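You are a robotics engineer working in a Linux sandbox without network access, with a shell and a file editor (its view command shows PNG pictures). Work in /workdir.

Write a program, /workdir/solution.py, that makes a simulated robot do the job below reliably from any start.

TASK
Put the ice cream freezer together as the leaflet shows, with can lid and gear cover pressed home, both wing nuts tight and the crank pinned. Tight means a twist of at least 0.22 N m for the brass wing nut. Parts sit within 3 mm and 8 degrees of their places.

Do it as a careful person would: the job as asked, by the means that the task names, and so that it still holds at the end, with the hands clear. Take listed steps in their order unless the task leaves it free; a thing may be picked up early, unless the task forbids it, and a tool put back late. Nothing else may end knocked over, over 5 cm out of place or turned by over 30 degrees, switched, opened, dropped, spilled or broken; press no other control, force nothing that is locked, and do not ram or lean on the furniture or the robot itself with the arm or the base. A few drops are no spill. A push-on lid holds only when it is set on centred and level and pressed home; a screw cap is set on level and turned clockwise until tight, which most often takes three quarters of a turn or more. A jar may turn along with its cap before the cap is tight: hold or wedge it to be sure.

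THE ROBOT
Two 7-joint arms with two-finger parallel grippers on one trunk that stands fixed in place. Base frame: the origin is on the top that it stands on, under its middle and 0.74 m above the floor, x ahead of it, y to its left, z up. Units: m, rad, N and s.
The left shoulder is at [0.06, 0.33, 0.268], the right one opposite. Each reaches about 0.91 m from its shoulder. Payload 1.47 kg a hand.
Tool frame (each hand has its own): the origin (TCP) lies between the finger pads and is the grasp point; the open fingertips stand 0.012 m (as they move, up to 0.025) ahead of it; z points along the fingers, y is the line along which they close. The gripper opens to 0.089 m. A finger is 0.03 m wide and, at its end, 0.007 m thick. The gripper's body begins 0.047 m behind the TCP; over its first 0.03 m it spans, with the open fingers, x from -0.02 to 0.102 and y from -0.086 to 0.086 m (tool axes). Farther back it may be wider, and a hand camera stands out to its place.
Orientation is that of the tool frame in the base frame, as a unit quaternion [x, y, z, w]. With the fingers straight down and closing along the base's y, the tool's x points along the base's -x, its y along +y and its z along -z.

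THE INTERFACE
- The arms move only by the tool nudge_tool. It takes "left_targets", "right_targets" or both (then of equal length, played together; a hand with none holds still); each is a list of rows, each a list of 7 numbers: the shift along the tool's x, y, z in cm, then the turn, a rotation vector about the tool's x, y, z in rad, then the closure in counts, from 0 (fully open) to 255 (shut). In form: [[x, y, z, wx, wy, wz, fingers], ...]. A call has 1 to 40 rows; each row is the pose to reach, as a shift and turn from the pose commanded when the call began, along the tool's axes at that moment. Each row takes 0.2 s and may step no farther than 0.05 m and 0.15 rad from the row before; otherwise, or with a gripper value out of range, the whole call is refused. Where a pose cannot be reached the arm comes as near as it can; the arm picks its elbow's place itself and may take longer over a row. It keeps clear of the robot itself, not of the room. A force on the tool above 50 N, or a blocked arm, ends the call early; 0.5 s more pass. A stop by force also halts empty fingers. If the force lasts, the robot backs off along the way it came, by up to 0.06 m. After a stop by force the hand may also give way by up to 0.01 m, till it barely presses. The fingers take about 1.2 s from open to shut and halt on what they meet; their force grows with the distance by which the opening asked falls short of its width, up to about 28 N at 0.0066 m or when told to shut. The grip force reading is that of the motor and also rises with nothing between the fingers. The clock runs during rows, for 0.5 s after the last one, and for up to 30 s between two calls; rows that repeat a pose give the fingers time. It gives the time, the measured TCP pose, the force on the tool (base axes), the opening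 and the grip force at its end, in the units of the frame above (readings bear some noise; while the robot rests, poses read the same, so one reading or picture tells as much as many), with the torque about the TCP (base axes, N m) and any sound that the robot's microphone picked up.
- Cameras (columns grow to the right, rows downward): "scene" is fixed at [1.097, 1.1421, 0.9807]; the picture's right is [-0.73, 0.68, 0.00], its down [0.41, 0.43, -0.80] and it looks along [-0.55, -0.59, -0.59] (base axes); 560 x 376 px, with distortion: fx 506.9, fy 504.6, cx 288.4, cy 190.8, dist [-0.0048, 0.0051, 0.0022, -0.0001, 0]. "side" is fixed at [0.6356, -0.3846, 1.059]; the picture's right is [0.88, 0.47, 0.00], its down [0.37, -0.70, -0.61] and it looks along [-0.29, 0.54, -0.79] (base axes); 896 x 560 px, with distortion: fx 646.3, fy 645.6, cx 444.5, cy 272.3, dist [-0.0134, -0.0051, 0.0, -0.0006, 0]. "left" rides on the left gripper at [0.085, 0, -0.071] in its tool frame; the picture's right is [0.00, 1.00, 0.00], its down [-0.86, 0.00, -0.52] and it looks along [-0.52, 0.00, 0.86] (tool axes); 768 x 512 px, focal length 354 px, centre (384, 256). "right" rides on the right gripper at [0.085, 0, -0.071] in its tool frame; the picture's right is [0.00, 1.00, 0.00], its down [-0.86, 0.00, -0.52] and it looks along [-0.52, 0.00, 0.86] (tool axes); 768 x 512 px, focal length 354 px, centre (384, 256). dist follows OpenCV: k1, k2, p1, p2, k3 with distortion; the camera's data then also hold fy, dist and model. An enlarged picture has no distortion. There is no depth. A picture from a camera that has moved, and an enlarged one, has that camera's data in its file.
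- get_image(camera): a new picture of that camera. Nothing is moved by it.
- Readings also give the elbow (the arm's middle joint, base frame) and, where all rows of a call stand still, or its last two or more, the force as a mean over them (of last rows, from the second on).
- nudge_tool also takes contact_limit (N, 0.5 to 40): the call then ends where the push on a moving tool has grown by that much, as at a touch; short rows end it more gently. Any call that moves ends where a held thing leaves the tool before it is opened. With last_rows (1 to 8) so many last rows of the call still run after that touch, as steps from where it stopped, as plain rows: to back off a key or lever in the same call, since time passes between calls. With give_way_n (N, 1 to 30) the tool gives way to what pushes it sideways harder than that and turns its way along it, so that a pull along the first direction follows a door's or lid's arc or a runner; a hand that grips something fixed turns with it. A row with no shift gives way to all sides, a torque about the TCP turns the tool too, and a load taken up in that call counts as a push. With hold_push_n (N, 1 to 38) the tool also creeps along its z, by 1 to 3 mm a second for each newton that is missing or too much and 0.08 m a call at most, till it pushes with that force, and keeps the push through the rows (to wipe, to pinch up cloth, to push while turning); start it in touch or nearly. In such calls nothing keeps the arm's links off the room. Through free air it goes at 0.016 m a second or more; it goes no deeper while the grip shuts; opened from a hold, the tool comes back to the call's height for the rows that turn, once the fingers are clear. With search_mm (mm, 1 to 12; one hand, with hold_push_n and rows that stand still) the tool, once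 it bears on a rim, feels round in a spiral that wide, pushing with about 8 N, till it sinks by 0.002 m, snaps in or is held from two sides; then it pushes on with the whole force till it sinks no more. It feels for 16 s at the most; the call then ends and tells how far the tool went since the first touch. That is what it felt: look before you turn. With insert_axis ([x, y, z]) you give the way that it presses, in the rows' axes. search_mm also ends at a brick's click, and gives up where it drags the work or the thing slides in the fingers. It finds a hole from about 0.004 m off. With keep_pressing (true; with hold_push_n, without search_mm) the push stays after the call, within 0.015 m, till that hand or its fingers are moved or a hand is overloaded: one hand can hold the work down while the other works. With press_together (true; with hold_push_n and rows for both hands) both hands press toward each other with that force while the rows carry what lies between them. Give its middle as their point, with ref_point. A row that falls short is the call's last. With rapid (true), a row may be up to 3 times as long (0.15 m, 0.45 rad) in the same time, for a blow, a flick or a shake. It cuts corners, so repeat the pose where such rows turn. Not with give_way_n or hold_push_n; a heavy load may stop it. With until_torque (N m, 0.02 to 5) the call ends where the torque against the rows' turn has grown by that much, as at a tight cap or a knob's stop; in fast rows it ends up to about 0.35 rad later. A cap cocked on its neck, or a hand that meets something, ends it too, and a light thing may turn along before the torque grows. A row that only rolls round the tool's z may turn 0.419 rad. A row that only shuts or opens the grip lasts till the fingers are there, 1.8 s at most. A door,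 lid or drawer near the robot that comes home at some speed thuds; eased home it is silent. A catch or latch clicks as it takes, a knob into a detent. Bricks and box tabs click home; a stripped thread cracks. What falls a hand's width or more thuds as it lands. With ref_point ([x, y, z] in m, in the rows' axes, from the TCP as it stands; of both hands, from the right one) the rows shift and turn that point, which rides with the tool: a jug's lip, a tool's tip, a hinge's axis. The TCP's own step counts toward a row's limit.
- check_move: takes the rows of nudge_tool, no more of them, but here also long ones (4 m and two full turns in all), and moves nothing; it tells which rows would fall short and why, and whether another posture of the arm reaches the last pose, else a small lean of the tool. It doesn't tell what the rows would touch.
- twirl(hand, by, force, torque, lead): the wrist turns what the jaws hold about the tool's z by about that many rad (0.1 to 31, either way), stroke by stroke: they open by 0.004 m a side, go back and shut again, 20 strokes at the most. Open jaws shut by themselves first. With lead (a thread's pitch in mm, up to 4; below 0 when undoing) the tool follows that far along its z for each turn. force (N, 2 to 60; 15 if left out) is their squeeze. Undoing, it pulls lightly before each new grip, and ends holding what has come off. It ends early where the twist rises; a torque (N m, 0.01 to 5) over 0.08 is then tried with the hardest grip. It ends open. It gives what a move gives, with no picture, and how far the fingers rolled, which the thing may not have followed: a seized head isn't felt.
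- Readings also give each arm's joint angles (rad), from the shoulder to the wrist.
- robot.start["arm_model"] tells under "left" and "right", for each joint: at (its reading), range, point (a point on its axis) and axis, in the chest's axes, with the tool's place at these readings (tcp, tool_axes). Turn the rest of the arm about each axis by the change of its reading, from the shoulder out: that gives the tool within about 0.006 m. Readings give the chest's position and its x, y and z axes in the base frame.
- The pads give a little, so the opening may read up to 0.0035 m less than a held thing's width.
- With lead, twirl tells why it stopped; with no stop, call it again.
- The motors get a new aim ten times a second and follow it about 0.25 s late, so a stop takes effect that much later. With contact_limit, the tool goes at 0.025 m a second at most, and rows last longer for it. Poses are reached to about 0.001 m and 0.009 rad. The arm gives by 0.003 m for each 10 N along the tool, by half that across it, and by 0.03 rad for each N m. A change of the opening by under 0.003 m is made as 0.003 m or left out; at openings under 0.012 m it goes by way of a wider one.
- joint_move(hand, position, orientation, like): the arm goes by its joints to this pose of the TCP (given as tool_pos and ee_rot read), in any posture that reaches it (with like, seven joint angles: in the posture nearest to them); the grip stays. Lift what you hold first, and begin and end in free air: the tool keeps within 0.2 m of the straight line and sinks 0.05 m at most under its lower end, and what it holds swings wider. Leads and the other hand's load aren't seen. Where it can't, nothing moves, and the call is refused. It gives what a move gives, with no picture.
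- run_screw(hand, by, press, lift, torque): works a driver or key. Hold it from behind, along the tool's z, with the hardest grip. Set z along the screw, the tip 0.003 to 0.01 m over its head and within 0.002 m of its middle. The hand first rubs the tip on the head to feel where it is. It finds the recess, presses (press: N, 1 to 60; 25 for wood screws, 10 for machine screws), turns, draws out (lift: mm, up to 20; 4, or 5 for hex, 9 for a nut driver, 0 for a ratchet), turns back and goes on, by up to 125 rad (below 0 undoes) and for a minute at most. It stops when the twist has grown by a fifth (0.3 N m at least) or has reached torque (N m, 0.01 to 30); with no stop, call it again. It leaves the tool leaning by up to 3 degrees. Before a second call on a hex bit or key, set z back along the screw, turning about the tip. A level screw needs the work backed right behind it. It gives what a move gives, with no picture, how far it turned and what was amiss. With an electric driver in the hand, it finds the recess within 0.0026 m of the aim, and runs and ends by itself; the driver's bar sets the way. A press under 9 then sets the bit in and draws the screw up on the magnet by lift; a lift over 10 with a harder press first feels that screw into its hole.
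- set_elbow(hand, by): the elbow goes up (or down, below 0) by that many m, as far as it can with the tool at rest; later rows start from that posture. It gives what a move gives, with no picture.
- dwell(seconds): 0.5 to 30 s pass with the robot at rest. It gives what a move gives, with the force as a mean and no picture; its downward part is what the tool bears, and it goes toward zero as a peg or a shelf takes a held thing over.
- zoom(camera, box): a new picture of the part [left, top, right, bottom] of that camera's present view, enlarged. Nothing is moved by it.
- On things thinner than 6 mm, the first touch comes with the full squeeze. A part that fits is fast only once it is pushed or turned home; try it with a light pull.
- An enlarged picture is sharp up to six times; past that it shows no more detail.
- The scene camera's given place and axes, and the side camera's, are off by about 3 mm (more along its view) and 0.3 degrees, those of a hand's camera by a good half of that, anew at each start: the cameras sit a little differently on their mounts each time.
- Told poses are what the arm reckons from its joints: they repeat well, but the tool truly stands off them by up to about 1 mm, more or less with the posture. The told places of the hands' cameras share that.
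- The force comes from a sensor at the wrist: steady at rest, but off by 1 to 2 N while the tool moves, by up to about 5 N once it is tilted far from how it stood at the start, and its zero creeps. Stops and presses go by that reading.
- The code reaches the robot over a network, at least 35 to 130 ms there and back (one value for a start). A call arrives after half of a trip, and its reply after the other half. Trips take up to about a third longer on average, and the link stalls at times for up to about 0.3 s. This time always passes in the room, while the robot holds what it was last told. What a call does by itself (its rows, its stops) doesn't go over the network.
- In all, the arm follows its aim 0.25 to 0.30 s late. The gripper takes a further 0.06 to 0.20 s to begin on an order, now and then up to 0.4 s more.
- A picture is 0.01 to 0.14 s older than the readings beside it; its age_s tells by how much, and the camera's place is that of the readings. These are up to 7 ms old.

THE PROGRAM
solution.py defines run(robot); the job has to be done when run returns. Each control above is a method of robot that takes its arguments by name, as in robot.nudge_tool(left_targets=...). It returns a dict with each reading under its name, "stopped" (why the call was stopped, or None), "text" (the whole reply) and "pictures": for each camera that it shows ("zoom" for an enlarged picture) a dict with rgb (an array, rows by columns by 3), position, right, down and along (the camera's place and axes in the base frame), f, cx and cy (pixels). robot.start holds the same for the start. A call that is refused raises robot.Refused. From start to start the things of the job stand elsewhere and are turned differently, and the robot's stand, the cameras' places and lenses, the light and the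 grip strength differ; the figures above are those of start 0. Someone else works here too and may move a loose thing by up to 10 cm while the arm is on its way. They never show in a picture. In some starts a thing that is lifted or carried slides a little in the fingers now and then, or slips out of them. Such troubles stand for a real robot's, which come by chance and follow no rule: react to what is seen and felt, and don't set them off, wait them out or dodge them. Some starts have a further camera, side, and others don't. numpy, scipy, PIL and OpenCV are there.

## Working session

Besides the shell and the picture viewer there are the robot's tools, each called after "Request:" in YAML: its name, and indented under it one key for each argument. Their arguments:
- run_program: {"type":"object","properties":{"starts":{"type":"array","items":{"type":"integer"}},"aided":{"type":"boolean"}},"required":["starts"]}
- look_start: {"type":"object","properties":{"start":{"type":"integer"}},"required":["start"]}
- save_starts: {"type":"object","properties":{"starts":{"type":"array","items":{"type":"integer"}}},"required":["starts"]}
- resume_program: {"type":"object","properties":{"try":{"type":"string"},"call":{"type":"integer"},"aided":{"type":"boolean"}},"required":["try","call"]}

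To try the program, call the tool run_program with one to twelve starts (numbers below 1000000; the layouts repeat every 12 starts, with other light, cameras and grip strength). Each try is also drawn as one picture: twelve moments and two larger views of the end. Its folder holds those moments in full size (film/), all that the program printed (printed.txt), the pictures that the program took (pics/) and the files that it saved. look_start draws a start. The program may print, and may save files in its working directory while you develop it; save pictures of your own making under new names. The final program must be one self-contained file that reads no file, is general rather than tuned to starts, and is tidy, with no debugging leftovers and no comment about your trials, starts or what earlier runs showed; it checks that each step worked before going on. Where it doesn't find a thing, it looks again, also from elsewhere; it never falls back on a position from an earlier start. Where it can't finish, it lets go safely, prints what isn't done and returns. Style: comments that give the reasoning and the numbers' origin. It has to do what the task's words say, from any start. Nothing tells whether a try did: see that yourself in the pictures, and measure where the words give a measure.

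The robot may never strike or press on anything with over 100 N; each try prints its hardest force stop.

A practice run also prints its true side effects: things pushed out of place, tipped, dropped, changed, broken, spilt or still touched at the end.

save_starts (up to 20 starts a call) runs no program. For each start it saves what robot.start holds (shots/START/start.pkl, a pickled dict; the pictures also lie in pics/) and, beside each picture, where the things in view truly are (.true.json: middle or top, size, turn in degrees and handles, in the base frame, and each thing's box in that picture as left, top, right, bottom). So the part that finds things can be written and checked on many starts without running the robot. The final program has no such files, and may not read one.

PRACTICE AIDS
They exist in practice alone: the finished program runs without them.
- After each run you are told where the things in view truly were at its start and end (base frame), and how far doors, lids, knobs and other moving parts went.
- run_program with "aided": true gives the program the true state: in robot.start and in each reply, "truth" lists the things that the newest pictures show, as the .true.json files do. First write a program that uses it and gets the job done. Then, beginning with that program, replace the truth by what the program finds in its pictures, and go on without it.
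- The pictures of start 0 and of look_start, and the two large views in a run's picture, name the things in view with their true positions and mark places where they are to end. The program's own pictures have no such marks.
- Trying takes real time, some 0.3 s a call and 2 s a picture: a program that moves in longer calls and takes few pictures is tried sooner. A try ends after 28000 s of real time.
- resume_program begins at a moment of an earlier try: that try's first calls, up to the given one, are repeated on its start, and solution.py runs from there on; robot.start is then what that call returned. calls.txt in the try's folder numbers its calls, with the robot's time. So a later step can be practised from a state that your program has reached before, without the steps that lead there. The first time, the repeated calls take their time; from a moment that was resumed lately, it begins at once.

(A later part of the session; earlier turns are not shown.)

```bash
cd /workdir; cat src/h_job.py
```

```text
# ---------------------------------------------------------------------------
# The job
# ---------------------------------------------------------------------------

# Points on the table and camera places from which each hand sees its half of the reachable table.
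LOOKOUTS = {'right': [((.33, -.1), (.4, -.17, .55)), ((.15, .1), (.24, .05, .55)), ((.38, .2), (.45, .15, .58))],
            'left': [((.45, .42), (.45, .42, .52)), ((.22, .62), (.28, .64, .5))]}


class Job:
    def __init__(self, robot):
        self.robot, self.state = robot, robot.start
        self.moved = False                  # whether the last call moved an arm
        self.snaps = 0                      # how many push fits were heard to go home
        self.places = {}                    # the poses of the things
        self.lost = {}                      # the last poses of things that have to be looked for
        self.assembly = ['tub']             # the tub and what is fitted to it
        self.failures = []                  # arms with the tool poses at which something went wrong
        self.ahead = None                   # the level direction away from the wall
        self.wall = [(EX, -.14)]            # until it is known, nothing low goes far behind the feet
        self.table = None
        self.arms = self.left, self.right = Arm(self, 'left'), Arm(self, 'right')
        self.left.other, self.right.other = self.right, self.left

    def call(self, name, **arguments):
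        try:
            reply = getattr(self.robot, name)(**arguments)
        except self.robot.Refused as refusal:
            raise Trouble(f'the robot refuses a call: {refusal}') from None
        if 'left_tool_pos' in reply:
            self.state = reply
        self.moved = name in ('joint_move', 'nudge_tool')
        self.snaps += any(row.startswith('heard') and 'snap' in row for row in reply['text'].splitlines())
        return reply

    # -- what is known of the scene ----------------------------------------

    def note(self, name, T):
        """Note a thing's pose. What is fitted together moves along, level."""
        if name in self.assembly and name in self.places:
            before = self.places[name]
            step = np.r_[T[:3, 3] - before[:3, 3], rotvec(T @ inv(before)) * EZ]
            for other in self.assembly:
                self.places[other] = displaced(self.places[other], step, before[:3, 3])
        # A round part that has fallen over is reckoned with its x side up, as its grips are.
        if PARTS[name].twins is ROUND and abs(T[2, 2]) < .9:
            T = T @ turn(EZ * math.atan2(T[2, 1], T[2, 0]))
        self.places[name] = T

    def take_stock(self):
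        """Work out from the things' places where there is table, and where the wall may be."""
        if self.ahead is None:              # the tub is set out square to the table
            self.ahead = unit(self.places['tub'][:3, 0] * (1, 1, 0))
        feet = [arm.chain.foot for arm in self.arms]
        self.table = Delaunay(np.array([T[:3, 3] for T in self.places.values()] + feet)[:, :2])
        # The wall is behind both the leaflet's stand and the arms' feet.
        backs = [self.ahead @ foot - .07 for foot in feet]
        if 'leaflet' in self.places:
            backs.append((apply(self.places['leaflet'], [(-.193, y, 0) for y in (-.21, .21)]) @ self.ahead).min())
        self.wall = [(self.ahead, min(backs))]

    def spots(self, name, near, count=5):
        """Open spots on the table, in easy reach."""
        grid = np.mgrid[-.2:.9:.02, -.6:.9:.02, 0:1].reshape(3, -1).T
        grid = grid[self.table.find_simplex(grid[:, :2]) >= 0]
        things = np.concatenate([apply(T, SHAPES[other].cloud()[0][::5]) for other, T in self.places.items()
                                 if other != name] + [TRUNK[:5, :3]]) * (1, 1, 0)
        free = cKDTree(things).query(grid)[0] - SHAPES[name].radius
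        reach = np.min([norm(grid - arm.chain.foot) for arm in self.arms], 0)
        merit = np.minimum(free, .1) - .5 * np.clip(np.abs(reach - .38) - .08, 0, 1) - .12 * norm(grid - near)
        merit[(free < .02) | (reach < .2)] = -9
        spots = []
        while len(spots) < count and merit.max() > -9:
            spots.append(grid[merit.argmax()])
            merit[norm(grid - spots[-1]) < .12] = -9
        return spots

    def off_seat(self, name, T):
        """How far a part at T is before its seat along its way in, how far beside that way, and how far askew."""
        part = PARTS[name]
        T = inv(self.places[part.base]) @ T
        off, way = T[:3, 3] - part.seats[0][:3, 3], unit(part.way_in)
        askew = norm(rotvec(T)) if len(part.seats) == 1 else math.acos(np.clip(T[2, 2], -1, 1))
        return off @ way, norm(np.cross(off, way)), askew

    def seated(self, name):
        """Whether a part sits in its place: the task's 3 mm, and its 8 degrees less what a measure may be off."""
        short, beside, askew = self.off_seat(name, self.places[name])
        return math.hypot(short, beside) < .003 and askew < 6 * DEG

    def way_out(self, name, T):
        """The shift that frees a part at T: up from the table, or back out of its seat."""
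        part = PARTS[name]
        if part.base in self.places:
            short, beside, _ = self.off_seat(name, T)
            if beside < .02 and -.01 < short < norm(part.way_in):
                return self.places[part.base][:3, :3] @ (part.way_in - short * unit(part.way_in))
        return .04 * EZ

    def choose_rests(self, swing=0.0):
        """Waiting postures: upper arm upright, hand high on the arm's own side.

        The shoulders bulge on one side. The left one's bulge points off the tub; swing turns them further.
        """
        for arm in self.arms:
            mirror = arm.chain.mirror
            out = heading(self.ahead) - mirror * 60 * DEG if arm is self.left else -30 * DEG
            shoulder = heading(self.places['tub'][:3, 3] - arm.chain.foot) - 10 * DEG if arm is self.left else out
            for angle in (shoulder, shoulder + swing):
                rest = np.array([mirror * angle, -.15, mirror * (out - angle), 1.6, 0, 1.5, 0])
                if angle == shoulder or (abs(rest[2]) < 2.9 and arm.room().arm_gap(rest[None])[0] > .005):
                    arm.rest = rest

    def park(self, arm):
        if np.abs(arm.joints - arm.rest).max() > .15:
            arm.travel(arm.rest)

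    # -- finding things ----------------------------------------------------

    def fixed_views(self):
        """Enlarged quarters of the fixed cameras' pictures; unlike the whole ones they are undistorted."""
        views = []
        for camera in sorted(set(self.robot.start['pictures']) - {'left', 'right'}):
            height, width = self.robot.start['pictures'][camera]['rgb'].shape[:2]
            for u, v in ((0, 0), (.45, 0), (0, .45), (.45, .45)):
                window = [int(x) for x in (u * width, v * height, (u + .55) * width, (v + .55) * height)]
                view = View(self.call('zoom', camera=camera, box=window)['pictures']['zoom'])
                # From over a metre away, 3 mm and 0.3 degrees put things some 8 mm off.
                view.robot, view.trust = np.r_[TRUNK, self.left.body(), self.right.body()], .2
                views.append(view)
        return views

    def face(self, arm, point, eye):
        """Bring the hand's camera to eye, looking at point; returns whether the arm can get there."""
        along = unit(np.subtract(point, eye))
        camera = move(*eye) @ turn(np.cross(-EZ, along) / np.sinc(math.acos(-along[2]) / math.pi)) @ turn(EX * math.pi)
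        room = arm.room() if arm.held else arm.room().holding(OPEN)
        tools = [camera @ roll @ inv(arm.mount) for roll in turns(8)]
        found = [room.postures([tool], arm.joints) for tool in tools if room.hand_gap([tool])[0] > .03]
        for _, posture, _ in sorted(filter(None, found), key=lambda found: found[0])[:2]:
            if arm.room().route(arm.joints, posture):
                arm.travel(posture)
                if not arm.held and arm.width < OPEN - .003:
                    arm.jaws(OPEN)
                return True
        return False

    def look_round(self, arm):
        return [arm.picture() for point, eye in LOOKOUTS[arm.side] if self.face(arm, (*point, 0), eye)]

    def detect(self, name, views, low=(-.2, -.6), high=(.9, .9)):
        """Search the views for a thing and note its place; returns whether it was found."""
        shape, part = SHAPES[name], PARTS[name]
        own = (self.assembly if name in self.assembly else [name]) + [arm.held for arm in self.arms]
        things = [(SHAPES[other], T) for other, T in self.places.items() if other not in own]
        taken = [apply(T, other.middle) for other, T in things if other.radius < .07] + [9 * EZ]
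        rests = [move(z=self.places[name][2, 3])] if name in self.assembly[1:] else part.rests
        views = [view.among(things) for view in views]
        rated = []
        for score, T in search(shape, rests, part.twins, views, low, high):
            if score > LEAST[name] and norm(apply(T, shape.middle) - taken).min() > .02:
                some = clearest(shape, T, views, 3)
                shift = max(shape.radius / 22, .004)
                T, quality = fit(shape, T, some, (shift, shift, .001, .01, .01, .08), count=120)
                paint = painted(shape, T, some)
                if some and quality.mean() > .25 and (paint > .45 or name == 'block'):
                    rated.append((score / 2 + quality.mean() + paint, T))
        if not rated:
            return False
        T = max(rated, key=lambda pair: pair[0])[1]
        if name == 'tub':                   # only its pad tells its two ways round apart
            T = max((T @ twin for twin in turns(2)), key=lambda T: painted(Shape(('steel', PAD)), T, views))
        self.note(name, T)
        return True

    def survey(self):
        """Find the things, and draw the tub away from the left arm before that arm stirs."""
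        for arm in self.arms:
            arm.calibrate()
        views = self.fixed_views() + [arm.picture() for arm in self.arms] + self.look_round(self.right)
        for name in LEAST:
            self.detect(name, views)
        if 'tub' not in self.places:
            self.find('tub')
        self.take_stock()
        views = [view.among([(SHAPES['tub'], self.places['tub'])]) for view in views]
        self.make_room()
        self.choose_rests()
        self.park(self.right)
        views += self.look_round(self.left)
        # With all views the search is made afresh; a first find stays only if its place is left over.
        first, self.places = self.places, {'tub': self.places['tub']}
        for name in list(LEAST)[1:]:
            self.detect(name, views)
        for name, T in first.items():
            if name not in self.places and all(norm(T[:3, 3] - U[:3, 3]) > .025 for U in self.places.values()):
                self.places[name] = T
        self.lost = {name: None for name in ORDER if name not in self.places}
        self.take_stock()

    def find(self, name):
        """Look for a thing in its seat if it was on its way in, round its last place, then all over the table."""
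        last = self.lost.get(name)
        if last is None or not (self.find_in_seat(name, last) or self.find_near(name, last)):
            views = self.fixed_views()
            for arm in self.arms[::-1]:
                views += self.look_round(arm)
                if self.detect(name, views) and self.find_near(name, self.places[name]):
                    break
                self.park(arm)
            else:
                raise Trouble(f'the {name} is not to be seen')
        self.lost.pop(name, None)

    def by_distance(self, point):
        return sorted(self.arms, key=lambda arm: norm(arm.pose[:3, 3] - point))

    def find_in_seat(self, name, last):
        part = PARTS[name]
        if name in self.assembly or part.base not in self.assembly or self.off_seat(name, last)[1] > .02:
            return False
        seat = min((self.places[part.base] @ T for T in part.seats), key=lambda T: norm(rotvec(inv(T) @ last)))
        self.places[name] = move(z=.004 * (name in NUTS)) @ seat
        return self.examine(self.by_distance(seat[:3, 3])[0], name, False)

    def find_near(self, name, last):
        """Look from more and more sides; what is moved by a hand or falls mostly stays within 0.2 m."""
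        middle, views = apply(last, SHAPES[name].middle) * (1, 1, 0), []
        height = .36 + (.2 if name in self.assembly else SHAPES[name].middle[2])
        for arm in self.by_distance(middle):
            for side in (0, -EX, -EY, EX, EY):
                if self.face(arm, middle, middle + .13 * side + height * EZ):
                    views.append(arm.picture())
                    if len(views) > 1 and self.detect(name, views[-3:], middle - .2, middle + .2) and self.examine(arm, name):
                        return True
            self.park(arm)
        return False

    def examine(self, arm, name, on_table=True):
        """Look closely at a find, from two sides, to tell how it lies; returns whether it is really there."""
        shape, views = SHAPES[name], []
        middle = apply(self.places[name], shape.middle)
        open_side = heading(middle - self.places['tub'][:3, 3])
        for side in (30, -30, 90, -90, 150, -150):
            eye = middle + (.17 + 1.2 * shape.radius) * unit(.45 * turn(EZ * (open_side + side * DEG))[:3, 0] + EZ)
            if len(views) < 2 and self.face(arm, middle, eye):
                views.append(self.snap(arm, apply(self.places[name], shape.corners), .025))
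        if views and on_table:
            self.detect(name, [view for view, _ in views], middle - .025, middle + .025)
        if views and self.refine(arm, name, views, .003) < .4:
            if name not in self.assembly:
                del self.places[name]
            return False
        return True

    # -- making room -------------------------------------------------------

    def make_room(self):
        """Slide the tub by its rim to where both studs can be worked on."""
        arm, goal = self.right, self.tub_move()
        for _ in range(3):
            now = self.places['tub']
            if np.allclose(now, goal):
                return
            planner = Planner(self, 'tub')
            both = [(planner.take(arm, grip, now), planner.take(arm, grip, goal)) for grip in planner.part.grips]
            visit = best(a._replace(cost=a.cost + b.cost) for a, b in both if a and b)
            if visit is None:
                return
            try:
                self.fetch('tub', visit)
                arm.glide(goal @ inv(arm.hold), step=.004, spin=.03, contact_limit=25)
                self.release(arm, visit.grip.spare)
                self.locate(arm, 'tub', .005)
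                return
            except Trouble as trouble:
                self.recover(trouble)
                if 'tub' in self.lost:
                    self.find('tub')
                if norm(self.places['tub'][:3, 3] - now[:3, 3]) > .05:      # then it was not the robot's doing
                    goal = self.tub_move()

    def tub_move(self):
        """Where the tub should stand so that the shoulders and a turning hand clear its studs.

        The shoulder's bulge sweeps 0.135 m round the foot at a wing nut's height, and the wings
        add 0.024 m. The move stays within the 0.05 m and 30 degrees that count as in place.
        """
        tub, feet = self.places['tub'], np.array([arm.chain.foot for arm in self.arms])
        others = {name: apply(T, SHAPES[name].cloud()[0]) for name, T in self.places.items() if name != 'tub'}
        points = np.concatenate([*others.values(), [9 * EX]])
        # The tub's wall widens by 1 in 15 from a radius of 0.083 m.
        walls = .083 + points[:, 2] / 15
        handles = np.array([apply(T, PARTS[name].grips[0].pose[:3, 3] if name == 'dasher' else SHAPES[name].middle)
                            for name, T in self.places.items() if name in ORDER] + [9 * EX])

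        def rate(step, spin):
            T = move(*step) @ tub @ turn(EZ * spin)
            gaps = [(norm((points - tub[:3, 3] - share * step)[:, :2]) - walls).min() for share in (0, .5, 1)]
            ends = apply(T, [(-.106, 0, 0), (.106, 0, 0), (0, .14, 0)])
            tight = np.clip((.168, .168, .19) - norm(ends[:, None] - feet).min(1), 0, 1).sum()
            crowded = np.clip(.17 - norm((handles - T[:3, 3])[:, :2]), 0, 1)
            effort = .05 * norm(step) + .01 * abs(spin) + .008 * bool(norm(step) or spin)
            return tight + 6 * crowded @ crowded + effort + (min(gaps) < min(.008, gaps[0])), T

        rated = [rate(size * T[:3, 0], spin * DEG) for size in (0, .015, .03, .042) for T in turns(18 if size else 1)
                 for spin in (0, -12, 12, -24, 24)]
        goals = [T for cost, T in sorted(rated, key=lambda pair: pair[0])[:30] if cost < 1]
        return next((T for T in goals if self.nuts_in_reach(T)), goals[0])

    def nuts_in_reach(self, tub):
        """Whether a hand could turn each of the nuts, were the tub at that pose."""
        trial = copy.copy(self)
        trial.places = {name: T for name, T in self.places.items() if name not in ORDER}
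        trial.places.update(tub=tub, frame=tub @ PARTS['frame'].seats[0])
        trial.arms = trial.left, trial.right = copy.copy(self.left), copy.copy(self.right)
        for arm, other in zip(trial.arms, trial.arms[::-1]):
            arm.job, arm.other = trial, other
        trial.choose_rests()
        return all(any(Planner(trial, name).seat(arm, PARTS[name].grips[0]) for arm in trial.arms) for name in NUTS)
```

```bash
cd /workdir; cat src/i_work.py src/j_fit.py
```

```text
    # -- measuring ---------------------------------------------------------

    def measure(self, arm, name, views, spread, **options):
        """Fit a standing thing's shape to views (each with the tool's pose); returns its pose and the fit's quality."""
        T, quality = fit(SHAPES[name], self.places[name], [view.among(arm.things(tool, name)) for view, tool in views],
                         spread, **options)
        return T, quality.max(initial=0)

    def snap(self, arm, points, rim=.006):
        """A view for measuring, with the tool's pose. After a move the arm settles by another half mm."""
        if self.moved:
            self.call('dwell', seconds=.5)
        return arm.picture(points, rim), arm.pose

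    def refine(self, arm, name, views, shift):
        """Measure a thing that may be off by shift; returns the fit's quality (some 0.7 if right, under 0.3 if wrong)."""
        T = self.places[name]
        if abs(lowest(name, T)) < .003:
            self.places[name] = T = resting(name, T)[0]
        spin = 1e-4 if PARTS[name].twins is ROUND and T[2, 2] > .9 else .06
        T, quality = self.measure(arm, name, views, (shift, shift, .0007, .01, .01, spin))
        if quality < .6 and name not in self.assembly:      # it may have rocked over, or lean on something
            tilted, better = self.measure(arm, name, views, (shift, shift, .003, .17, .17, 2 * spin))
            if better > quality + .12:
                T, quality = tilted, better
        if quality > .3:
            self.note(name, T)
        return quality

    def locate(self, arm, name, shift=.003):
        """Measure a standing thing from where the hand is."""
        view = self.snap(arm, apply(self.places[name], SHAPES[name].corners), .003 + 3 * shift)
        if self.refine(arm, name, [view], shift) < .33:
            raise Lost(name)

    def inspect(self, arm):
        """Measure how the held part sits between the fingers; returns whether it could be made out."""
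        name, tool = arm.held, arm.pose
        view = arm.picture(apply(tool @ arm.hold, SHAPES[name].corners)).among(arm.things(tool, name))
        pads, rated = .01 * EZ, []
        # Most often it has hardly stirred; a slide or a swing has to earn belief by a better fit.
        for swung, slide, swing, doubt in [(0, .0006, .015, 0), (0, .003, .08, .03)] + [
                (swung, .004, .08, .15) for swung in (.18, -.18, .36, -.36, .54, -.54)]:
            if swung and max(rated)[0] > .45:
                break
            guess = displaced(arm.hold, np.r_[0, 0, 0, swung * EY], pads)
            T, quality = fit(SHAPES[name], tool @ guess, [view], (slide, .0005, slide, .02, swing, .02),
                             axes=tool[:3, :3], pivot=apply(inv(guess), pads))
            rated.append((quality[0] - doubt, len(rated), T))
        if max(rated)[0] > .25:
            arm.hold = inv(tool) @ max(rated)[2]
        return max(rated)[0] > .25

    def vantages(self, arm, name, marks):
        """Two poses near the tool's from which the camera sees the marks well, and from different sides."""
        start, room = arm.aim, arm.room()
        points = np.concatenate(marks)
        options = []
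        for shift in np.mgrid[-2:3, -2:3, 0:2].reshape(3, -1).T * .04:
            tool = move(*shift) @ start
            view = arm.view(tool)
            seen = view.sees(points, arm.things(tool, None))
            rays = points - view.eye
            options.append((np.mean(seen * np.minimum(.13 / norm(rays), 1)) - .3 * norm(shift), unit(rays), tool))
        chosen = []
        for _ in range(2):
            def merit(option):
                apart = norm(np.cross(option[1], chosen[0][1])).mean() if chosen else 1
                return option[0] * min(apart, .5)
            for option in sorted(options, key=merit, reverse=True)[:25]:
                way = [chosen[0][2] if chosen else start, option[2], start]
                if (room.hand_gap(line(way, .015, 1)).min() > min(.008, room.hand_gap([start])[0] - .002)
                        and room.postures([start] + way, arm.joints, arm.joints)):
                    chosen.append(option)
                    break
            if not chosen:
                return [start]
        return [option[2] for option in chosen]

    def sight(self, arm, name, marks, more=()):
        """Measure a fitted thing round its marks with this arm, so that the arm's own errors cancel."""
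        start = arm.aim
        groups = [apply(self.places[name], mark) for mark in marks] + list(more)
        views = []
        for tool in self.vantages(arm, name, groups):
            arm.glide(tool)
            views += [self.snap(arm, group) for group in groups if arm.view(tool).sees(group, arm.things(tool, None)).mean() > .2]
        arm.glide(start)
        spin = 1e-4 if PARTS[name].twins is ROUND else .02
        for shift in (.002, .006):
            T, quality = self.measure(arm, name, views, (shift, shift, .001, .003, .003, spin), pivot=np.concatenate(marks).mean(0))
            if quality > .4:
                self.note(name, T)
                return views
        raise Lost(name)

    # -- handling ----------------------------------------------------------

    def fetch(self, name, visit):
        """Take a thing as the visit plans it, after two looks on the way down."""
        arm, grip = visit.arm, visit.grip
        relative = inv(self.places[name]) @ visit.tool
        self.failures.append((arm, visit.tool))             # until it has worked
        arm.jaws(grip.width + grip.spare)
        arm.travel(visit.posture)
        self.locate(arm, name, .005)
        tool, room = self.places[name] @ relative, arm.room([name])
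        if (norm(np.cross(tool[:3, 1], visit.tool[:3, 1])) > .2 or room.hand_gap([tool], -.002)[0] < 0
                or not room.postures([arm.pose, tool], arm.joints, arm.joints)):
            raise Trouble(f'the {name} lies otherwise than was thought')
        arm.glide(tool @ move(z=-.035))
        self.locate(arm, name)
        tool = self.places[name] @ relative
        tool = move(z=max(.001 - Room.height(hand_balls(grip.width), tool), 0)) @ tool
        arm.glide(tool, step=.004, contact_limit=6)
        if norm(arm.pose[:3, 3] - tool[:3, 3]) > .003:
            raise Trouble(f'the fingers meet something beside the {name}')
        arm.jaws(0)
        if not -.0045 < arm.width - grip.width < .003:
            arm.jaws(grip.width + grip.spare)
            raise Trouble(f'the fingers miss the {name}')
        arm.held, arm.hold, arm.grip, arm.source = name, inv(arm.pose) @ self.places[name], grip, self.places[name]
        self.failures.pop()

    def lift(self, arm):
        arm.glide(move(*self.way_out(arm.held, arm.source)) @ arm.aim, step=.01)
        self.inspect(arm)

    def release(self, arm, spare):
        """Open the fingers by spare and draw them back."""
        self.places[arm.held], arm.held = arm.pose @ arm.hold, None
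        arm.jaws(arm.grip.width + spare)
        arm.glide(arm.aim @ move(z=-.02), step=.005)
        arm.glide(arm.aim @ move(z=.02 - BACK))

    def as_held(self, arm):
        return Grip(inv(arm.hold), arm.grip.width, arm.grip.spare, arm.grip.final, 0)

    def lay(self, arm, stop=None):
        """Set the held part down on the table, at the pose stop if it can be done as it is held."""
        name, grip = arm.held, self.as_held(arm)
        planner = Planner(self, name)
        if stop is None or not planner.lay(arm, grip, stop):
            stop = planner.put_by(arm, grip)
        visit = planner.lay(arm, grip, stop)
        goal = visit.tool @ arm.hold
        arm.travel(visit.posture)
        self.inspect(arm)
        tool = goal @ inv(arm.hold)
        arm.glide(move(z=.006) @ tool, step=.015)
        arm.glide(move(z=-.003) @ tool, step=.001, contact_limit=3)
        self.release(arm, grip.spare)
        self.places[name] = stop
        self.locate(arm, name)

    def recover(self, trouble):
        """After a trouble, draw empty hands back from whatever they are near, and mark what is lost."""
        print(f'{trouble}; trying again')
        for arm in self.arms:
            back = [arm.pose, arm.pose @ move(z=-.05)]
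            room = arm.room()
            if not arm.held and room.hand_gap(back[:1])[0] < .04 and room.hand_gap(back[1:])[0] > 0:
                arm.glide(back[1], step=.01, contact_limit=15)
        if isinstance(trouble, Lost):
            if trouble.name in self.assembly:               # the frame hides much of the tub
                name = 'frame' if 'frame' in self.assembly else 'tub'
                self.lost[name] = self.places[name]
            else:
                self.lost[trouble.name] = self.places.pop(trouble.name)

    # -- fitting -----------------------------------------------------------

    def line_up(self, arm, visit):
        """Bring the held part before its seat and measure both.

        Returns the seat, the way out of it and how far the dasher's shaft leans off that way.
        """
        part = PARTS[arm.held]
        relative = inv(self.places[part.base]) @ visit.tool @ inv(visit.grip.pose)
        arm.travel(visit.posture)
        views = self.sight(arm, part.base, part.marks, [apply(self.places['dasher'], SHAFT_END)] if part.threaded else [])
        base, lean = self.places[part.base], np.zeros(3)
        seat = base @ relative
        if part.threaded:
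            self.places['dasher'], _ = self.measure(arm, 'dasher', views, (.0007, .0007, .0005, .012, .012, .02), pivot=0 * EZ)
            lean = (apply(self.places['dasher'], SHAFT_END.mean(0)) - seat[:3, 3]) * (1, 1, 0)
        return seat, base[:3, :3] @ unit(part.way_in), lean

    def insert(self, arm, seat, way, lean):
        """Move the held part into its seat until it touches; returns how far it is short of it."""
        part = PARTS[arm.held]
        entry = part.entry

        def tool(short):
            # Once the shaft is 5 mm in the hole, the part draws it to the middle.
            return move(*way * short + lean * np.interp(entry - short, (.005, .012), (1, 0))) @ seat @ inv(arm.hold)

        arm.glide(tool(entry + .012), spin=.06)
        self.inspect(arm)
        arm.glide(tool(entry + .004), step=.003, spin=.02)
        shorts = [entry + .004]
        while shorts[-1] > -.006:           # slowly wherever it may touch
            shorts.append(shorts[-1] - (.004 if .022 < shorts[-1] < entry - .018 else .0012))
        rows, short, felt = [tool(short) for short in shorts], math.inf, False
        for _ in range(12):
            arm.play(rows, contact_limit=5)
            before, short = short, way @ ((arm.pose @ arm.hold)[:3, 3] - seat[:3, 3])
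            if short < part.slack or (felt and short > before - .0003):
                break
            if short > before - .0003:      # it stands on a rim, so the hand feels round for the hole
                felt = True
                arm.play([arm.aim] * 3, hold_push_n=7, search_mm=3, insert_axis=(-way @ arm.aim[:3, :3]).tolist())
            # A chamfer has pushed the hand aside; going on from there follows it.
            rows = line([arm.aim, move(*-way * (short + .004)) @ arm.aim], .0012, 1)
        return short

    def press(self, arm, snaps):
        """Press a lid or cover home; returns whether it holds. Push fits take up to 35 N."""
        arm.play([arm.aim] * 15, hold_push_n=38)
        if self.snaps == snaps:             # the arm gives 0.3 mm a newton, so this adds some 7 N
            arm.play([arm.aim @ move(z=.002 * k / 4) for k in (1, 2, 3, 4, 4, 4)])
        arm.glide(arm.aim @ move(z=-.001))
        if self.snaps > snaps:
            return True
        # Unheard, it is tried with a pull that is less than the 5 N that may undo it.
        down = arm.pose
        arm.glide(down, step=.002)
        arm.glide(move(z=.004) @ down, step=.0005, contact_limit=3.5)
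        holds = arm.force[2] < -3
        arm.glide(down, step=.001)
        return holds

    def stroke(self, arm, axis, sweep, drift, step):
        """Turn the gripped nut clockwise by sweep about the upright through axis; returns whether it gets tight."""
        start, zero, done = arm.aim, arm.read('ft_torque')[2], 0.0

        def turned(T, angle):
            return displaced(T, np.r_[0, 0, 0, -angle * EZ], axis)

        # Rows may turn 0.419 rad if they only roll round the tool's z, and else 0.15 rad.
        step = step if start[2, 2] < -.9999 else min(step, .13)
        while done < sweep - .05:
            before = arm.aim
            if arm.read('ft_torque')[2] - zero < .06:
                angles = np.linspace(done, sweep, int((sweep - done) / step) + 2)[1:]
                rows = [move(*drift * (math.cos(done) - math.cos(a)) / 2) @ turned(before, a - done) for a in angles]
                if not arm.play(rows, hold_push_n=3, until_torque=.1)['stopped']:
                    return False
            else:                           # on its seat the twist grows by some 1.5 N m a rad
                arm.play([turned(before, .035)] * 3)
                if arm.read('ft_torque')[2] - zero > TIGHT:
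                    return True
            done += max((heading(before[:3, 0]) - heading(arm.aim[:3, 0]) + 1) % (2 * math.pi) - 1, .02)
        return False

    def screw(self, arm, name):
        """Turn a nut down its stud until it is tight, by half turns that begin as the hand stands now."""
        shape, grip = SHAPES[name], PARTS[name].grips[0]
        posture, yaw, drift, heights = arm.joints, heading(arm.aim[:3, 0]), np.zeros(3), []
        gripped = bool(arm.held)
        if gripped:
            self.places[name], arm.held = arm.pose @ arm.hold, None
        for _ in range(24):                 # it has 8 mm to go, at 0.7 mm a stroke
            nut, skip = self.places[name], 0.0
            if not gripped:
                # The fingers close between the wings if these are within 25 degrees of straight.
                skip = (yaw - heading(nut[:3, 0]) + .42) % math.pi - .42
                skip = skip if skip > .42 else 0.0
                tool, goal = move(*nut[:3, 3]) @ turn(EZ * yaw) @ grip.pose, posture
                for angle in np.linspace(0, skip, 8):
                    goal = arm.chain.solve(tool @ turn(EZ * angle), goal[None], 8)[0][0]
                arm.swing(arm.joints, goal)
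                arm.jaws(0)
            before, short = arm.pose, self.off_seat(name, nut)[0]
            tight = self.stroke(arm, nut[:3, 3], math.pi - skip, drift, .35 if short > .0025 else .12)
            if tight and short > .004:      # crossed on the thread: half a turn back frees it
                arm.glide(*(between(arm.aim, before, share) for share in (.5, 1)))
                tight = False
            pull = arm.force
            self.places[name] = displaced(nut, np.r_[0, 0, -.0005, rotvec(arm.pose @ inv(before)) * EZ], nut[:3, 3])
            arm.jaws(WINGS_CLEAR)
            # What pulled sideways at this stroke's end is allowed for in the next, at 0.2 mm a newton.
            drift, gripped = drift + (pull - arm.force) * (1, 1, 0) * .0002, False
            view = self.snap(arm, apply(self.places[name], shape.corners))
            nut, quality = self.measure(arm, name, [view], (.0005, .0005, .0012, .005, .005, .25))
            if quality < .3:
                raise Lost(name)
            self.places[name] = nut
            heights.append(nut[2, 3])
            if tight:
                arm.glide(arm.aim @ move(z=-BACK))
                return
        raise Trouble(f'the {name} does not get tight')

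    def rejoin(self, name):
        """Go on with a nut that is on its stud."""
        grip, planner = PARTS[name].grips[0], Planner(self, name)
        visit = best(planner.seat(arm, grip) for arm in self.arms)
        if visit is None:
            raise Trouble(f'no hand can reach the {name}')
        arm = visit.arm
        self.park(arm.other)
        arm.jaws(WINGS_CLEAR)
        arm.travel(visit.posture)
        self.locate(arm, name)
        arm.glide(move(*self.places[name][:3, 3]) @ turn(EZ * heading(visit.tool[:3, 0])) @ grip.pose, step=.004, contact_limit=6)
        self.screw(arm, name)

    def mount(self, arm):
        """Fit the held part and let go of it; returns False if it has to be taken anew for that."""
        name, part = arm.held, PARTS[arm.held]
        for _ in range(3):
            visit = arm.grip.final and Planner(self, name).seat(arm, self.as_held(arm))
            if not visit:
                return False
            self.failures.append((arm, visit.tool))         # until it has worked
            seat, way, lean = self.line_up(arm, visit)
            snaps = self.snaps
            short = self.insert(arm, seat, way, lean)
            if short < part.slack and (name not in PRESSED or self.press(arm, snaps)):
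                self.failures.pop()
                if name in NUTS:
                    self.screw(arm, name)
                else:
                    self.release(arm, .006)
                return True
            print(f'the {name} does not go home; trying again')
            arm.glide(move(*way * (norm(part.way_in) - short)) @ arm.aim, step=.004)
        return False

    def plan(self, name):
        """How to take a part and where to, if need be with the waiting arm's shoulder turned out of the way."""
        for swing in (0, -70, 90):
            self.choose_rests(swing * DEG)
            way = Planner(self, name).plan()
            if way:
                return way[1:]
        raise Trouble(f'no hand can take the {name} to its place')

    def advance(self, name):
        """Bring a part on by one hop; returns whether it is fitted now."""
        for other in [other for other in self.lost if other == name or other in self.assembly]:
            self.find(other)
        arm, stop = next((arm for arm in self.arms if arm.held), None), None
        if arm is None:
            short, beside, askew = self.off_seat(name, self.places[name])
            if name in NUTS and short < PARTS[name].slack and beside < .003 and askew < 8 * DEG:
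                self.rejoin(name)
                return self.seated(name)
            if name not in PRESSED and self.seated(name):
                return True
            take, stop = self.plan(name)
            arm = take.arm
            self.park(arm.other)
            self.fetch(name, take)
            self.lift(arm)
        self.park(arm.other)
        if stop is not None or not self.mount(arm):
            self.lay(arm, stop)
            return False
        self.locate(arm, name)
        return self.seated(name)

    def install(self, name):
        for _ in range(12):
            try:
                if self.advance(name):
                    self.assembly.append(name)
                    return
            except Trouble as trouble:
                self.recover(trouble)
        raise Trouble(f'the {name} cannot be fitted')

    def stand_clear(self):
        """Put down what is in a hand, and bring both arms to rest."""
        for arm in self.arms:
            try:
                if arm.held:
                    self.lay(arm)
                self.park(arm)
            except Trouble as trouble:
                print(trouble)


def run(robot):
    job = Job(robot)
    try:
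        job.survey()
        for name in ORDER:
            job.install(name)
        print('the freezer is put together')
    except Trouble as trouble:
        print(f'{trouble}; not fitted:', ', '.join(name for name in ORDER if name not in job.assembly))
    job.stand_clear()
```

```bash
cd /workdir; for f in common trace feas fake x1 x4 why det off; do echo "#### $f"; cat dev/$f.py; done
```

```text
#### common
def true_places(truth):
    P={}
    for t in truth:
        n=t['name']; c=np.array(t['centre']); Y=turn(EZ*t['yaw']*DEG); base=move(c[0],c[1],0)
        if n=='ice cream tub': P['tub']=base@Y@turn(-EZ*90*DEG)
        elif n=='gear frame': P['frame']=base@Y@turn(-EZ*90*DEG)@move(y=-.053)
        elif n=='ice cream dasher': P['dasher']=move(*c)@Y@turn(EY*90*DEG)@turn(EZ*45*DEG)@move(z=-.103)
        elif n=='freezer crank': P['crank']=move(*c)@Y@turn(-EZ*90*DEG)@turn(EY*90*DEG)@move(y=-.0297,z=.040)
        elif n=='brass wing nut': P['nut 2' if 'nut 1' in P else 'nut 1']=move(*c)@Y@turn(EX*90*DEG)@move(z=-.012)
        elif n=='leaflet': P['leaflet']=base@Y@turn(-EZ*90*DEG)@move(x=.0965)
        else:
            k={'cream can':'can','cream can lid':'lid','bevel gear':'gear','gear cover':'cover','crank pin':'pin','pin block':'block'}.get(n)
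            if k: P[k]=base@Y
    return P
import json, pickle, time, os
np.set_printoptions(precision=3,suppress=True,linewidth=170)
def ortho(T):
    T=np.array(T,float); T[:3,:3]=Rotation.from_matrix(T[:3,:3]).as_matrix(); return T
def layout_of(start):
    t=true_places(start['truth'])
    return min(LAYOUTS,key=lambda s:sum(norm(np.array(LAYOUTS[s][k])[:2,3]-t[k][:2,3]) for k in t if k[:3]!='nut' and k not in('leaflet','block')))
def aid(job,s=None):
    s=layout_of(job.robot.start) if s is None else s
    job.places={k:ortho(T) for k,T in LAYOUTS[s].items()}
    job.take_stock()
    return s
def skey(s): return next((n for n,x in SHAPES.items() if x is s),None) or next(w/1000 for w in range(90) if hand_shape(round(w/1000,3)) is s)
def pack(v): return dict(png=cv2.imencode('.png',v.rgb)[1],pose=v.pose,f=v.f,centre=v.centre,robot=v.robot,blockers=[(skey(s),P) for s,P in v.blockers])
def unpack(d):
    v=View(dict(rgb=cv2.imdecode(d['png'],1),f=d['f'],cx=d['centre'][0]+.5,cy=d['centre'][1]+.5),d['pose']); v.robot=d['robot']
    v.blockers=[(SHAPES[k] if isinstance(k,str) else hand_shape(round(k,3)),P) for k,P in d['blockers']]; return v
#### trace
# development only: log of calls and fits, overlays, checkpoints
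LOG=open('log.txt','w') if __name__!='offline' else None
class Dev: calls=0; fits=0; job=None; t0=time.time()
def log(*a):
    s=' '.join(f'{x:.4g}' if isinstance(x,float) else str(x) for x in a)
    if LOG: LOG.write(s+'\n'); LOG.flush()
    else: print(s)
def overlay(shape,T,view,guess=None):
    im=np.ascontiguousarray(view.rgb[...,::-1]).copy()
    for P,c in((guess,(255,0,255)),(T,(0,255,0))):
        if P is None: continue
        for u,v in view.project(apply(P,outline(shape,P,view,250)[0])): cv2.circle(im,(int(round(u*16)),int(round(v*16))),14,c,-1,cv2.LINE_AA,4)
    return im
_fit=fit
def fit(shape,guess,views,spread,**k):
    T,q=_fit(shape,guess,views,spread,**k)
    name=next((n for n,s in SHAPES.items() if s is shape),'fingers').split()[0]
    piv=k.get('pivot'); piv=shape.middle if piv is None else piv; ax=k.get('axes',np.eye(3))
    who=sys._getframe(2 if sys._getframe(1).f_code.co_name=='measure' else 1).f_code.co_name
    if sys._getframe(1).f_code.co_name=='detect': return T,q
    Dev.fits+=1
    log(f'  fit#{Dev.fits} {who} {name} n={len(views)} q={q.round(2)} d=',((apply(T,piv)-apply(guess,piv))@ax*1e3).round(2),'r=',(rotvec(T@inv(guess))@ax/DEG).round(2))
    if LOG and views:
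        ims=[overlay(shape,T,v) for v in views]; h=max(i.shape[0] for i in ims); ims=[cv2.resize(i,(768,512)) for i in ims]+[np.zeros((512,768,3),np.uint8)]*(len(ims)%2 if len(ims)>1 else 0)
        cv2.imwrite(f'f{Dev.fits:03d}_{name}.jpg',ims[0] if len(ims)==1 else np.vstack([np.hstack(ims[i:i+2]) for i in range(0,len(ims),2)]))
        pickle.dump(dict(name=name,who=who,guess=guess,T=T,q=q,spread=spread,k=k,views=[pack(v) for v in views]),open(f'f{Dev.fits:03d}.pkl','wb'))
    return T,q
import sys
_call=Job.call
def call(self,name,**a):
    Dev.job=self
    try: r=_call(self,name,**a)
    except self.robot.Refused as e: log('REFUSED',name,e); raise
    Dev.calls+=1
    if name not in('zoom','get_image','check_move','dwell'):
        side=a.get('hand') or('left' if 'left_targets' in a else 'right'); f=sys._getframe(1)
        while f.f_code.co_name in('play','glide','_swing','_carry','<genexpr>'): f=f.f_back
        extra=[l for l in r['text'].split('\n') if l and not l.startswith(('time_s','left_','right_','chest','hardest','stops so','truth','left joints','right joints'))]
        opts={k:v for k,v in a.items() if k not in('left_targets','right_targets','position','orientation','like','hand')}
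        log(f'{Dev.calls} t={r["time_s"]:.1f} {f.f_code.co_name} {side[0]}',(np.array(r[side+'_tool_pos'])*1e3).round(1),'F',np.array(r[side+'_wrist_force']).round(1),'M',np.array(r[side+'_ft_torque']).round(3),f'w={r[side+"_width"]*1e3:.1f}',opts or '',' | '.join(extra)[:330])
        if name=='joint_move' and np.abs(np.array(r[side+'_joint angles'])-a['like']).max()>.1: log('   JOINTS',np.array(r[side+'_joint angles']),'asked',np.array(a['like']))
    return r
Job.call=call
def checkpoint(job,tag):
    if not LOG: return
    st={k:v for k,v in job.robot.start.items()}
    pickle.dump(dict(calls=Dev.calls,start=st,state={k:v for k,v in job.state.items() if k!='pictures'},job={k:v for k,v in job.__dict__.items() if k not in('robot','state','arms','left','right')},
        arms=[{k:(v if k!='grip' or v is None else v.__dict__) for k,v in a.__dict__.items() if k not in('job','other','chain')} for a in job.arms]),open(f'ck_{tag.replace(" ","")}.pkl','wb'))
    log(f'== checkpoint {tag} call {Dev.calls} wall {time.time()-Dev.t0:.0f}s')
class Proxy:
    def __init__(s,robot,start): s._r=robot; s.start=start
    def __getattr__(s,n): return getattr(s._r,n)
def restore(robot,blob):
    import base64,zlib
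    ck=pickle.loads(zlib.decompress(base64.b64decode(blob)))
    for p in ck['start']['pictures'].values(): p['rgb']=np.zeros(p['rgb'],np.uint8)
    job=Job(Proxy(robot,ck['start'])); job.__dict__.update(ck['job']); job.state=robot.start; Dev.calls=ck['calls']
    for a,d in zip(job.arms,ck['arms']):
        a.__dict__.update(d)
        if d.get('grip'): a.grip=Grip(**d['grip'])
    return job
_detect=Job.detect
def detect(self,name,views,*a):
    t=time.time(); r=_detect(self,name,views,*a)
    log('  detect',name,len(views),r,(apply(self.places[name],SHAPES[name].middle)*1e3).round(0) if r else '','%.1fs'%(time.time()-t))
    if LOG and (a or not r): pickle.dump(dict(name=name,views=[pack(v) for v in views],box=a,places=dict(self.places)),open(f'det{Dev.calls}_{name[:5].strip()}.pkl','wb'))
    return r
Job.detect=detect
def peek(arm,tag,*a):
    cv2.imwrite(f'p_{tag}.jpg',arm.picture(*a).rgb[...,::-1])

_insert=Job.insert
def insert(self,arm,seat,way,lean):
    r=_insert(self,arm,seat,way,lean); log('SHORT',arm.held,r*1e3,'lean',(lean*1e3).round(1)); return r
Job.insert=insert
_install=Job.install
def install(self,name):
    log('#### INSTALL',name); _install(self,name); b=PARTS[name].base
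    T=inv(self.places[b])@self.places[name]; log('RESULT',name,'in',b,(T[:3,3]*1e3).round(1),(rotvec(T)/DEG).round(1)); checkpoint(self,'after'+name)
Job.install=install
_plan=Planner.plan
def plan(self):
    t=time.time(); c,take,stop=_plan(self); log('PLAN',self.name,'cost %.1f'%c,take.arm.side,'grip',self.part.grips.index(take.grip),'stop',stop is not None and (stop[:3,3]*1e3).round(),'%.1fs'%(time.time()-t)); return c,take,stop
Planner.plan=plan
def print(*a,**k):
    import builtins; builtins.print(*a,**k)
    if LOG: log('PRINT',*a)
#### feas
import sys,os
os.chdir('/tmp'); __name__='offline'
exec(open('/workdir/solution.py').read()); exec(open('/workdir/dev/fake.py').read())
def setup(n):
    job=Job(Fake(n)); job.places={k:ortho(T) for k,T in LAYOUTS[n%12].items()}; job.take_stock()
    T=job.places['crank']; job.places['crank']=T@turn(EY*-2.5*DEG)@at(by=3) if T[2,0]<0 else T
    old=job.places['tub']; job.places['tub']=job.tub_move(); job.moved=(norm(job.places['tub'][:3,3]-old[:3,3])*1e3,rotvec(job.places['tub']@inv(old))[2]/DEG)
    job.choose_rests(); job.take_stock()
    for a in job.arms: job.robot.set(a.side,a.rest)
    job.state=job.robot.st
    return job
def seat_it(job,name): job.places[name]=job.places[PARTS[name].base]@PARTS[name].seats[0]
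if sys.argv[0].endswith('feas.py'):
  for n in map(int,sys.argv[1:]):
    job=setup(n); out='%d: tub %.0f %.0f '%(n,*job.moved)
    for name in ORDER:
        t=time.time(); P=Planner(job,name)
        sb=best([(P._once(P.seat,a,g)) for a in job.arms for g in P.part.grips if g.final])
        if sb is None: out+=f'| {name} NO SEAT '
        else:
            try:
                c,take,stop=_plan(P); out+=f'| {name} {take.arm.side[0]}{P.part.grips.index(take.grip)} d{P.depth} {c:.0f} ({take.cost:.0f}/{sb.arm.side[0]}{sb.cost:.0f}) '+('%.0fs '%(time.time()-t) if time.time()-t>8 else '')
            except Trouble: out+=f'| {name} NO TAKE '
        seat_it(job,name)
    print(out,flush=True)
#### fake
import pickle
class Fake:
    class Refused(Exception): pass
    def __init__(s,n):
        s.start=pickle.load(open(f'/workdir/shots/{n}/start.pkl','rb')); s.st=dict(s.start); s.ch={k:Chain(s.start,k) for k in('left','right')}; s.t=0; s.calls=0
        s.aim={k:s.ch[k].pose(np.array(s.st[k+'_joint angles'])) for k in s.ch}
        for k in s.ch: s.set(k,np.array(s.st[k+'_joint angles']))
        s.start=dict(s.st)
    def set(s,h,q):
        T=s.ch[h].pose(q); s.st=dict(s.st); s.st[h+'_joint angles']=q; s.st[h+'_tool_pos']=T[:3,3]; s.st[h+'_ee_rot']=Rotation.from_matrix(T[:3,:3]).as_quat(); s.st['time_s']=s.t; s.st['stopped']=None; s.calls+=1
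    def joint_move(s,hand,position,orientation,like):
        s.t+=.8+1.1*np.abs(np.array(like)-s.st[hand+'_joint angles']).max(); s.set(hand,np.array(like)); s.aim[hand]=s.ch[hand].pose(np.array(like)); return s.st
    def nudge_tool(s,**k):
        for h in s.ch:
            rows=k.get(h+'_targets')
            if not rows: continue
            q=np.array(s.st[h+'_joint angles'])
            for r in rows:
                T=s.aim[h]@move(*np.array(r[:3])/100)@turn(r[3:6]); Q,ok=s.ch[h].solve(T,q[None],10); q=Q[0]; s.t+=.2
                if not ok[0]: print('FAKE: row not reached',h,q)
            s.aim[h]=T; s.t+=.5; s.set(h,q); s.st[h+'_width']=float(np.interp(rows[-1][6],(0,64,128,169,201,255),(OPEN,.0668,.0439,.03,.0187,0)))
        return s.st
    def get_image(s,camera): s.t+=2; return {'pictures':{camera:s.start['pictures'][camera]}}
    def zoom(s,camera,box): s.t+=2; return {'pictures':{'zoom':s.start['pictures'][camera]}}
#### x1
class Stop(Exception): pass
def screw(self,arm,seat):
    checkpoint(self,'nuton'); peek(arm,'nuton'); raise Stop
Job.screw=screw
def run(robot):
    job=Job(robot)
    for arm in job.arms: arm.calibrate()
    job.survey(); checkpoint(job,'survey')
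    try:
        for name in ORDER: job.install(name)
    except Stop: pass
#### x4
def run(robot):
    job=restore(robot,BLOB)
    todo=TODO
    for name in todo: job.install(name)
#### why
import sys
args=sys.argv[1:]; sys.argv=['x']
exec(open('/workdir/dev/feas.py').read())
def why(n,name,seat=False):
    job=setup(n)
    for k in ORDER[:ORDER.index(name)]: seat_it(job,k)
    P=Planner(job,name); T=job.places[name]; print('==',n,name,(apply(T,SHAPES[name].middle)*1e3).round(),'tub',(job.places['tub'][:3,3]*1e3).round())
    for arm in job.arms:
        for gi,g in enumerate(P.part.grips):
            if seat and not g.final: continue
            out=[]
            for tw in (P.part.seats if seat else P.part.twins):
                tool=(job.places[P.part.base] if seat else T)@tw@g.pose; room=P.rooms[arm]
                empty=[tool@move(z=-BACK),tool]; full=[tool,move(z=.04)@tool]
                a=room.holding(g.width).hand_gap([tool])[0]; b=room.holding(g.width+g.spare).hand_gap(line(empty,.012,1),-.01).min()
                Q,good=arm.chain.solve(tool,arm.chain.seeds(tool),30)
                r=room.holding(g.width+g.spare)
                ag=r.arm_gap(Q[good]).max() if good.any() else None
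                v=P._visit(arm,g,tool,.003 if seat else g.spare,.04*EZ,not seat,math.pi if seat and name[:3]=='nut' else 0)
                out.append('%3.0f/%3.0f/%s%s'%(a*1e3,b*1e3,'far' if ag is None else '%3.0f'%(ag*1e3),'*%.0f'%v.cost if v else ''))
            print(arm.side[0],gi,' | '.join(out))
for a in args:
    n,name=a.split(':')[:2]; why(int(n),name.replace('_',' '),a.count(':')==2)
#### det
import sys
exec(open('/workdir/solution.py').read())
def load(run):
    a,b=(pickle.load(open(f'{run}/survey{k}.pkl','rb')) for k in(1,2))
    return [unpack(v) for v in a['views']],[unpack(v) for v in b['views']],a['places'],b['places']
def err(name,T,U):
    P=SHAPES[name].cloud()[0][::7]
    return cKDTree(apply(U,SHAPES[name].cloud()[0])).query(apply(T,P))[0].mean()*1e3
#### off
import os,sys
os.chdir('/tmp')
__name__='offline'
exec(open('/workdir/solution.py').read()); exec(open('/workdir/dev/fake.py').read())
def offline(path):
    import base64,zlib
    ck=pickle.load(open(path,'rb'))
    for pic in ck['start']['pictures'].values(): pic['rgb']=pic['rgb'].shape
    r=Fake(0); job=restore(r,base64.b64encode(zlib.compress(pickle.dumps(ck)))); job.state=ck['state']; r.st=dict(ck['state']); r.aim={a.side:a.aim for a in job.arms}
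    return job
```

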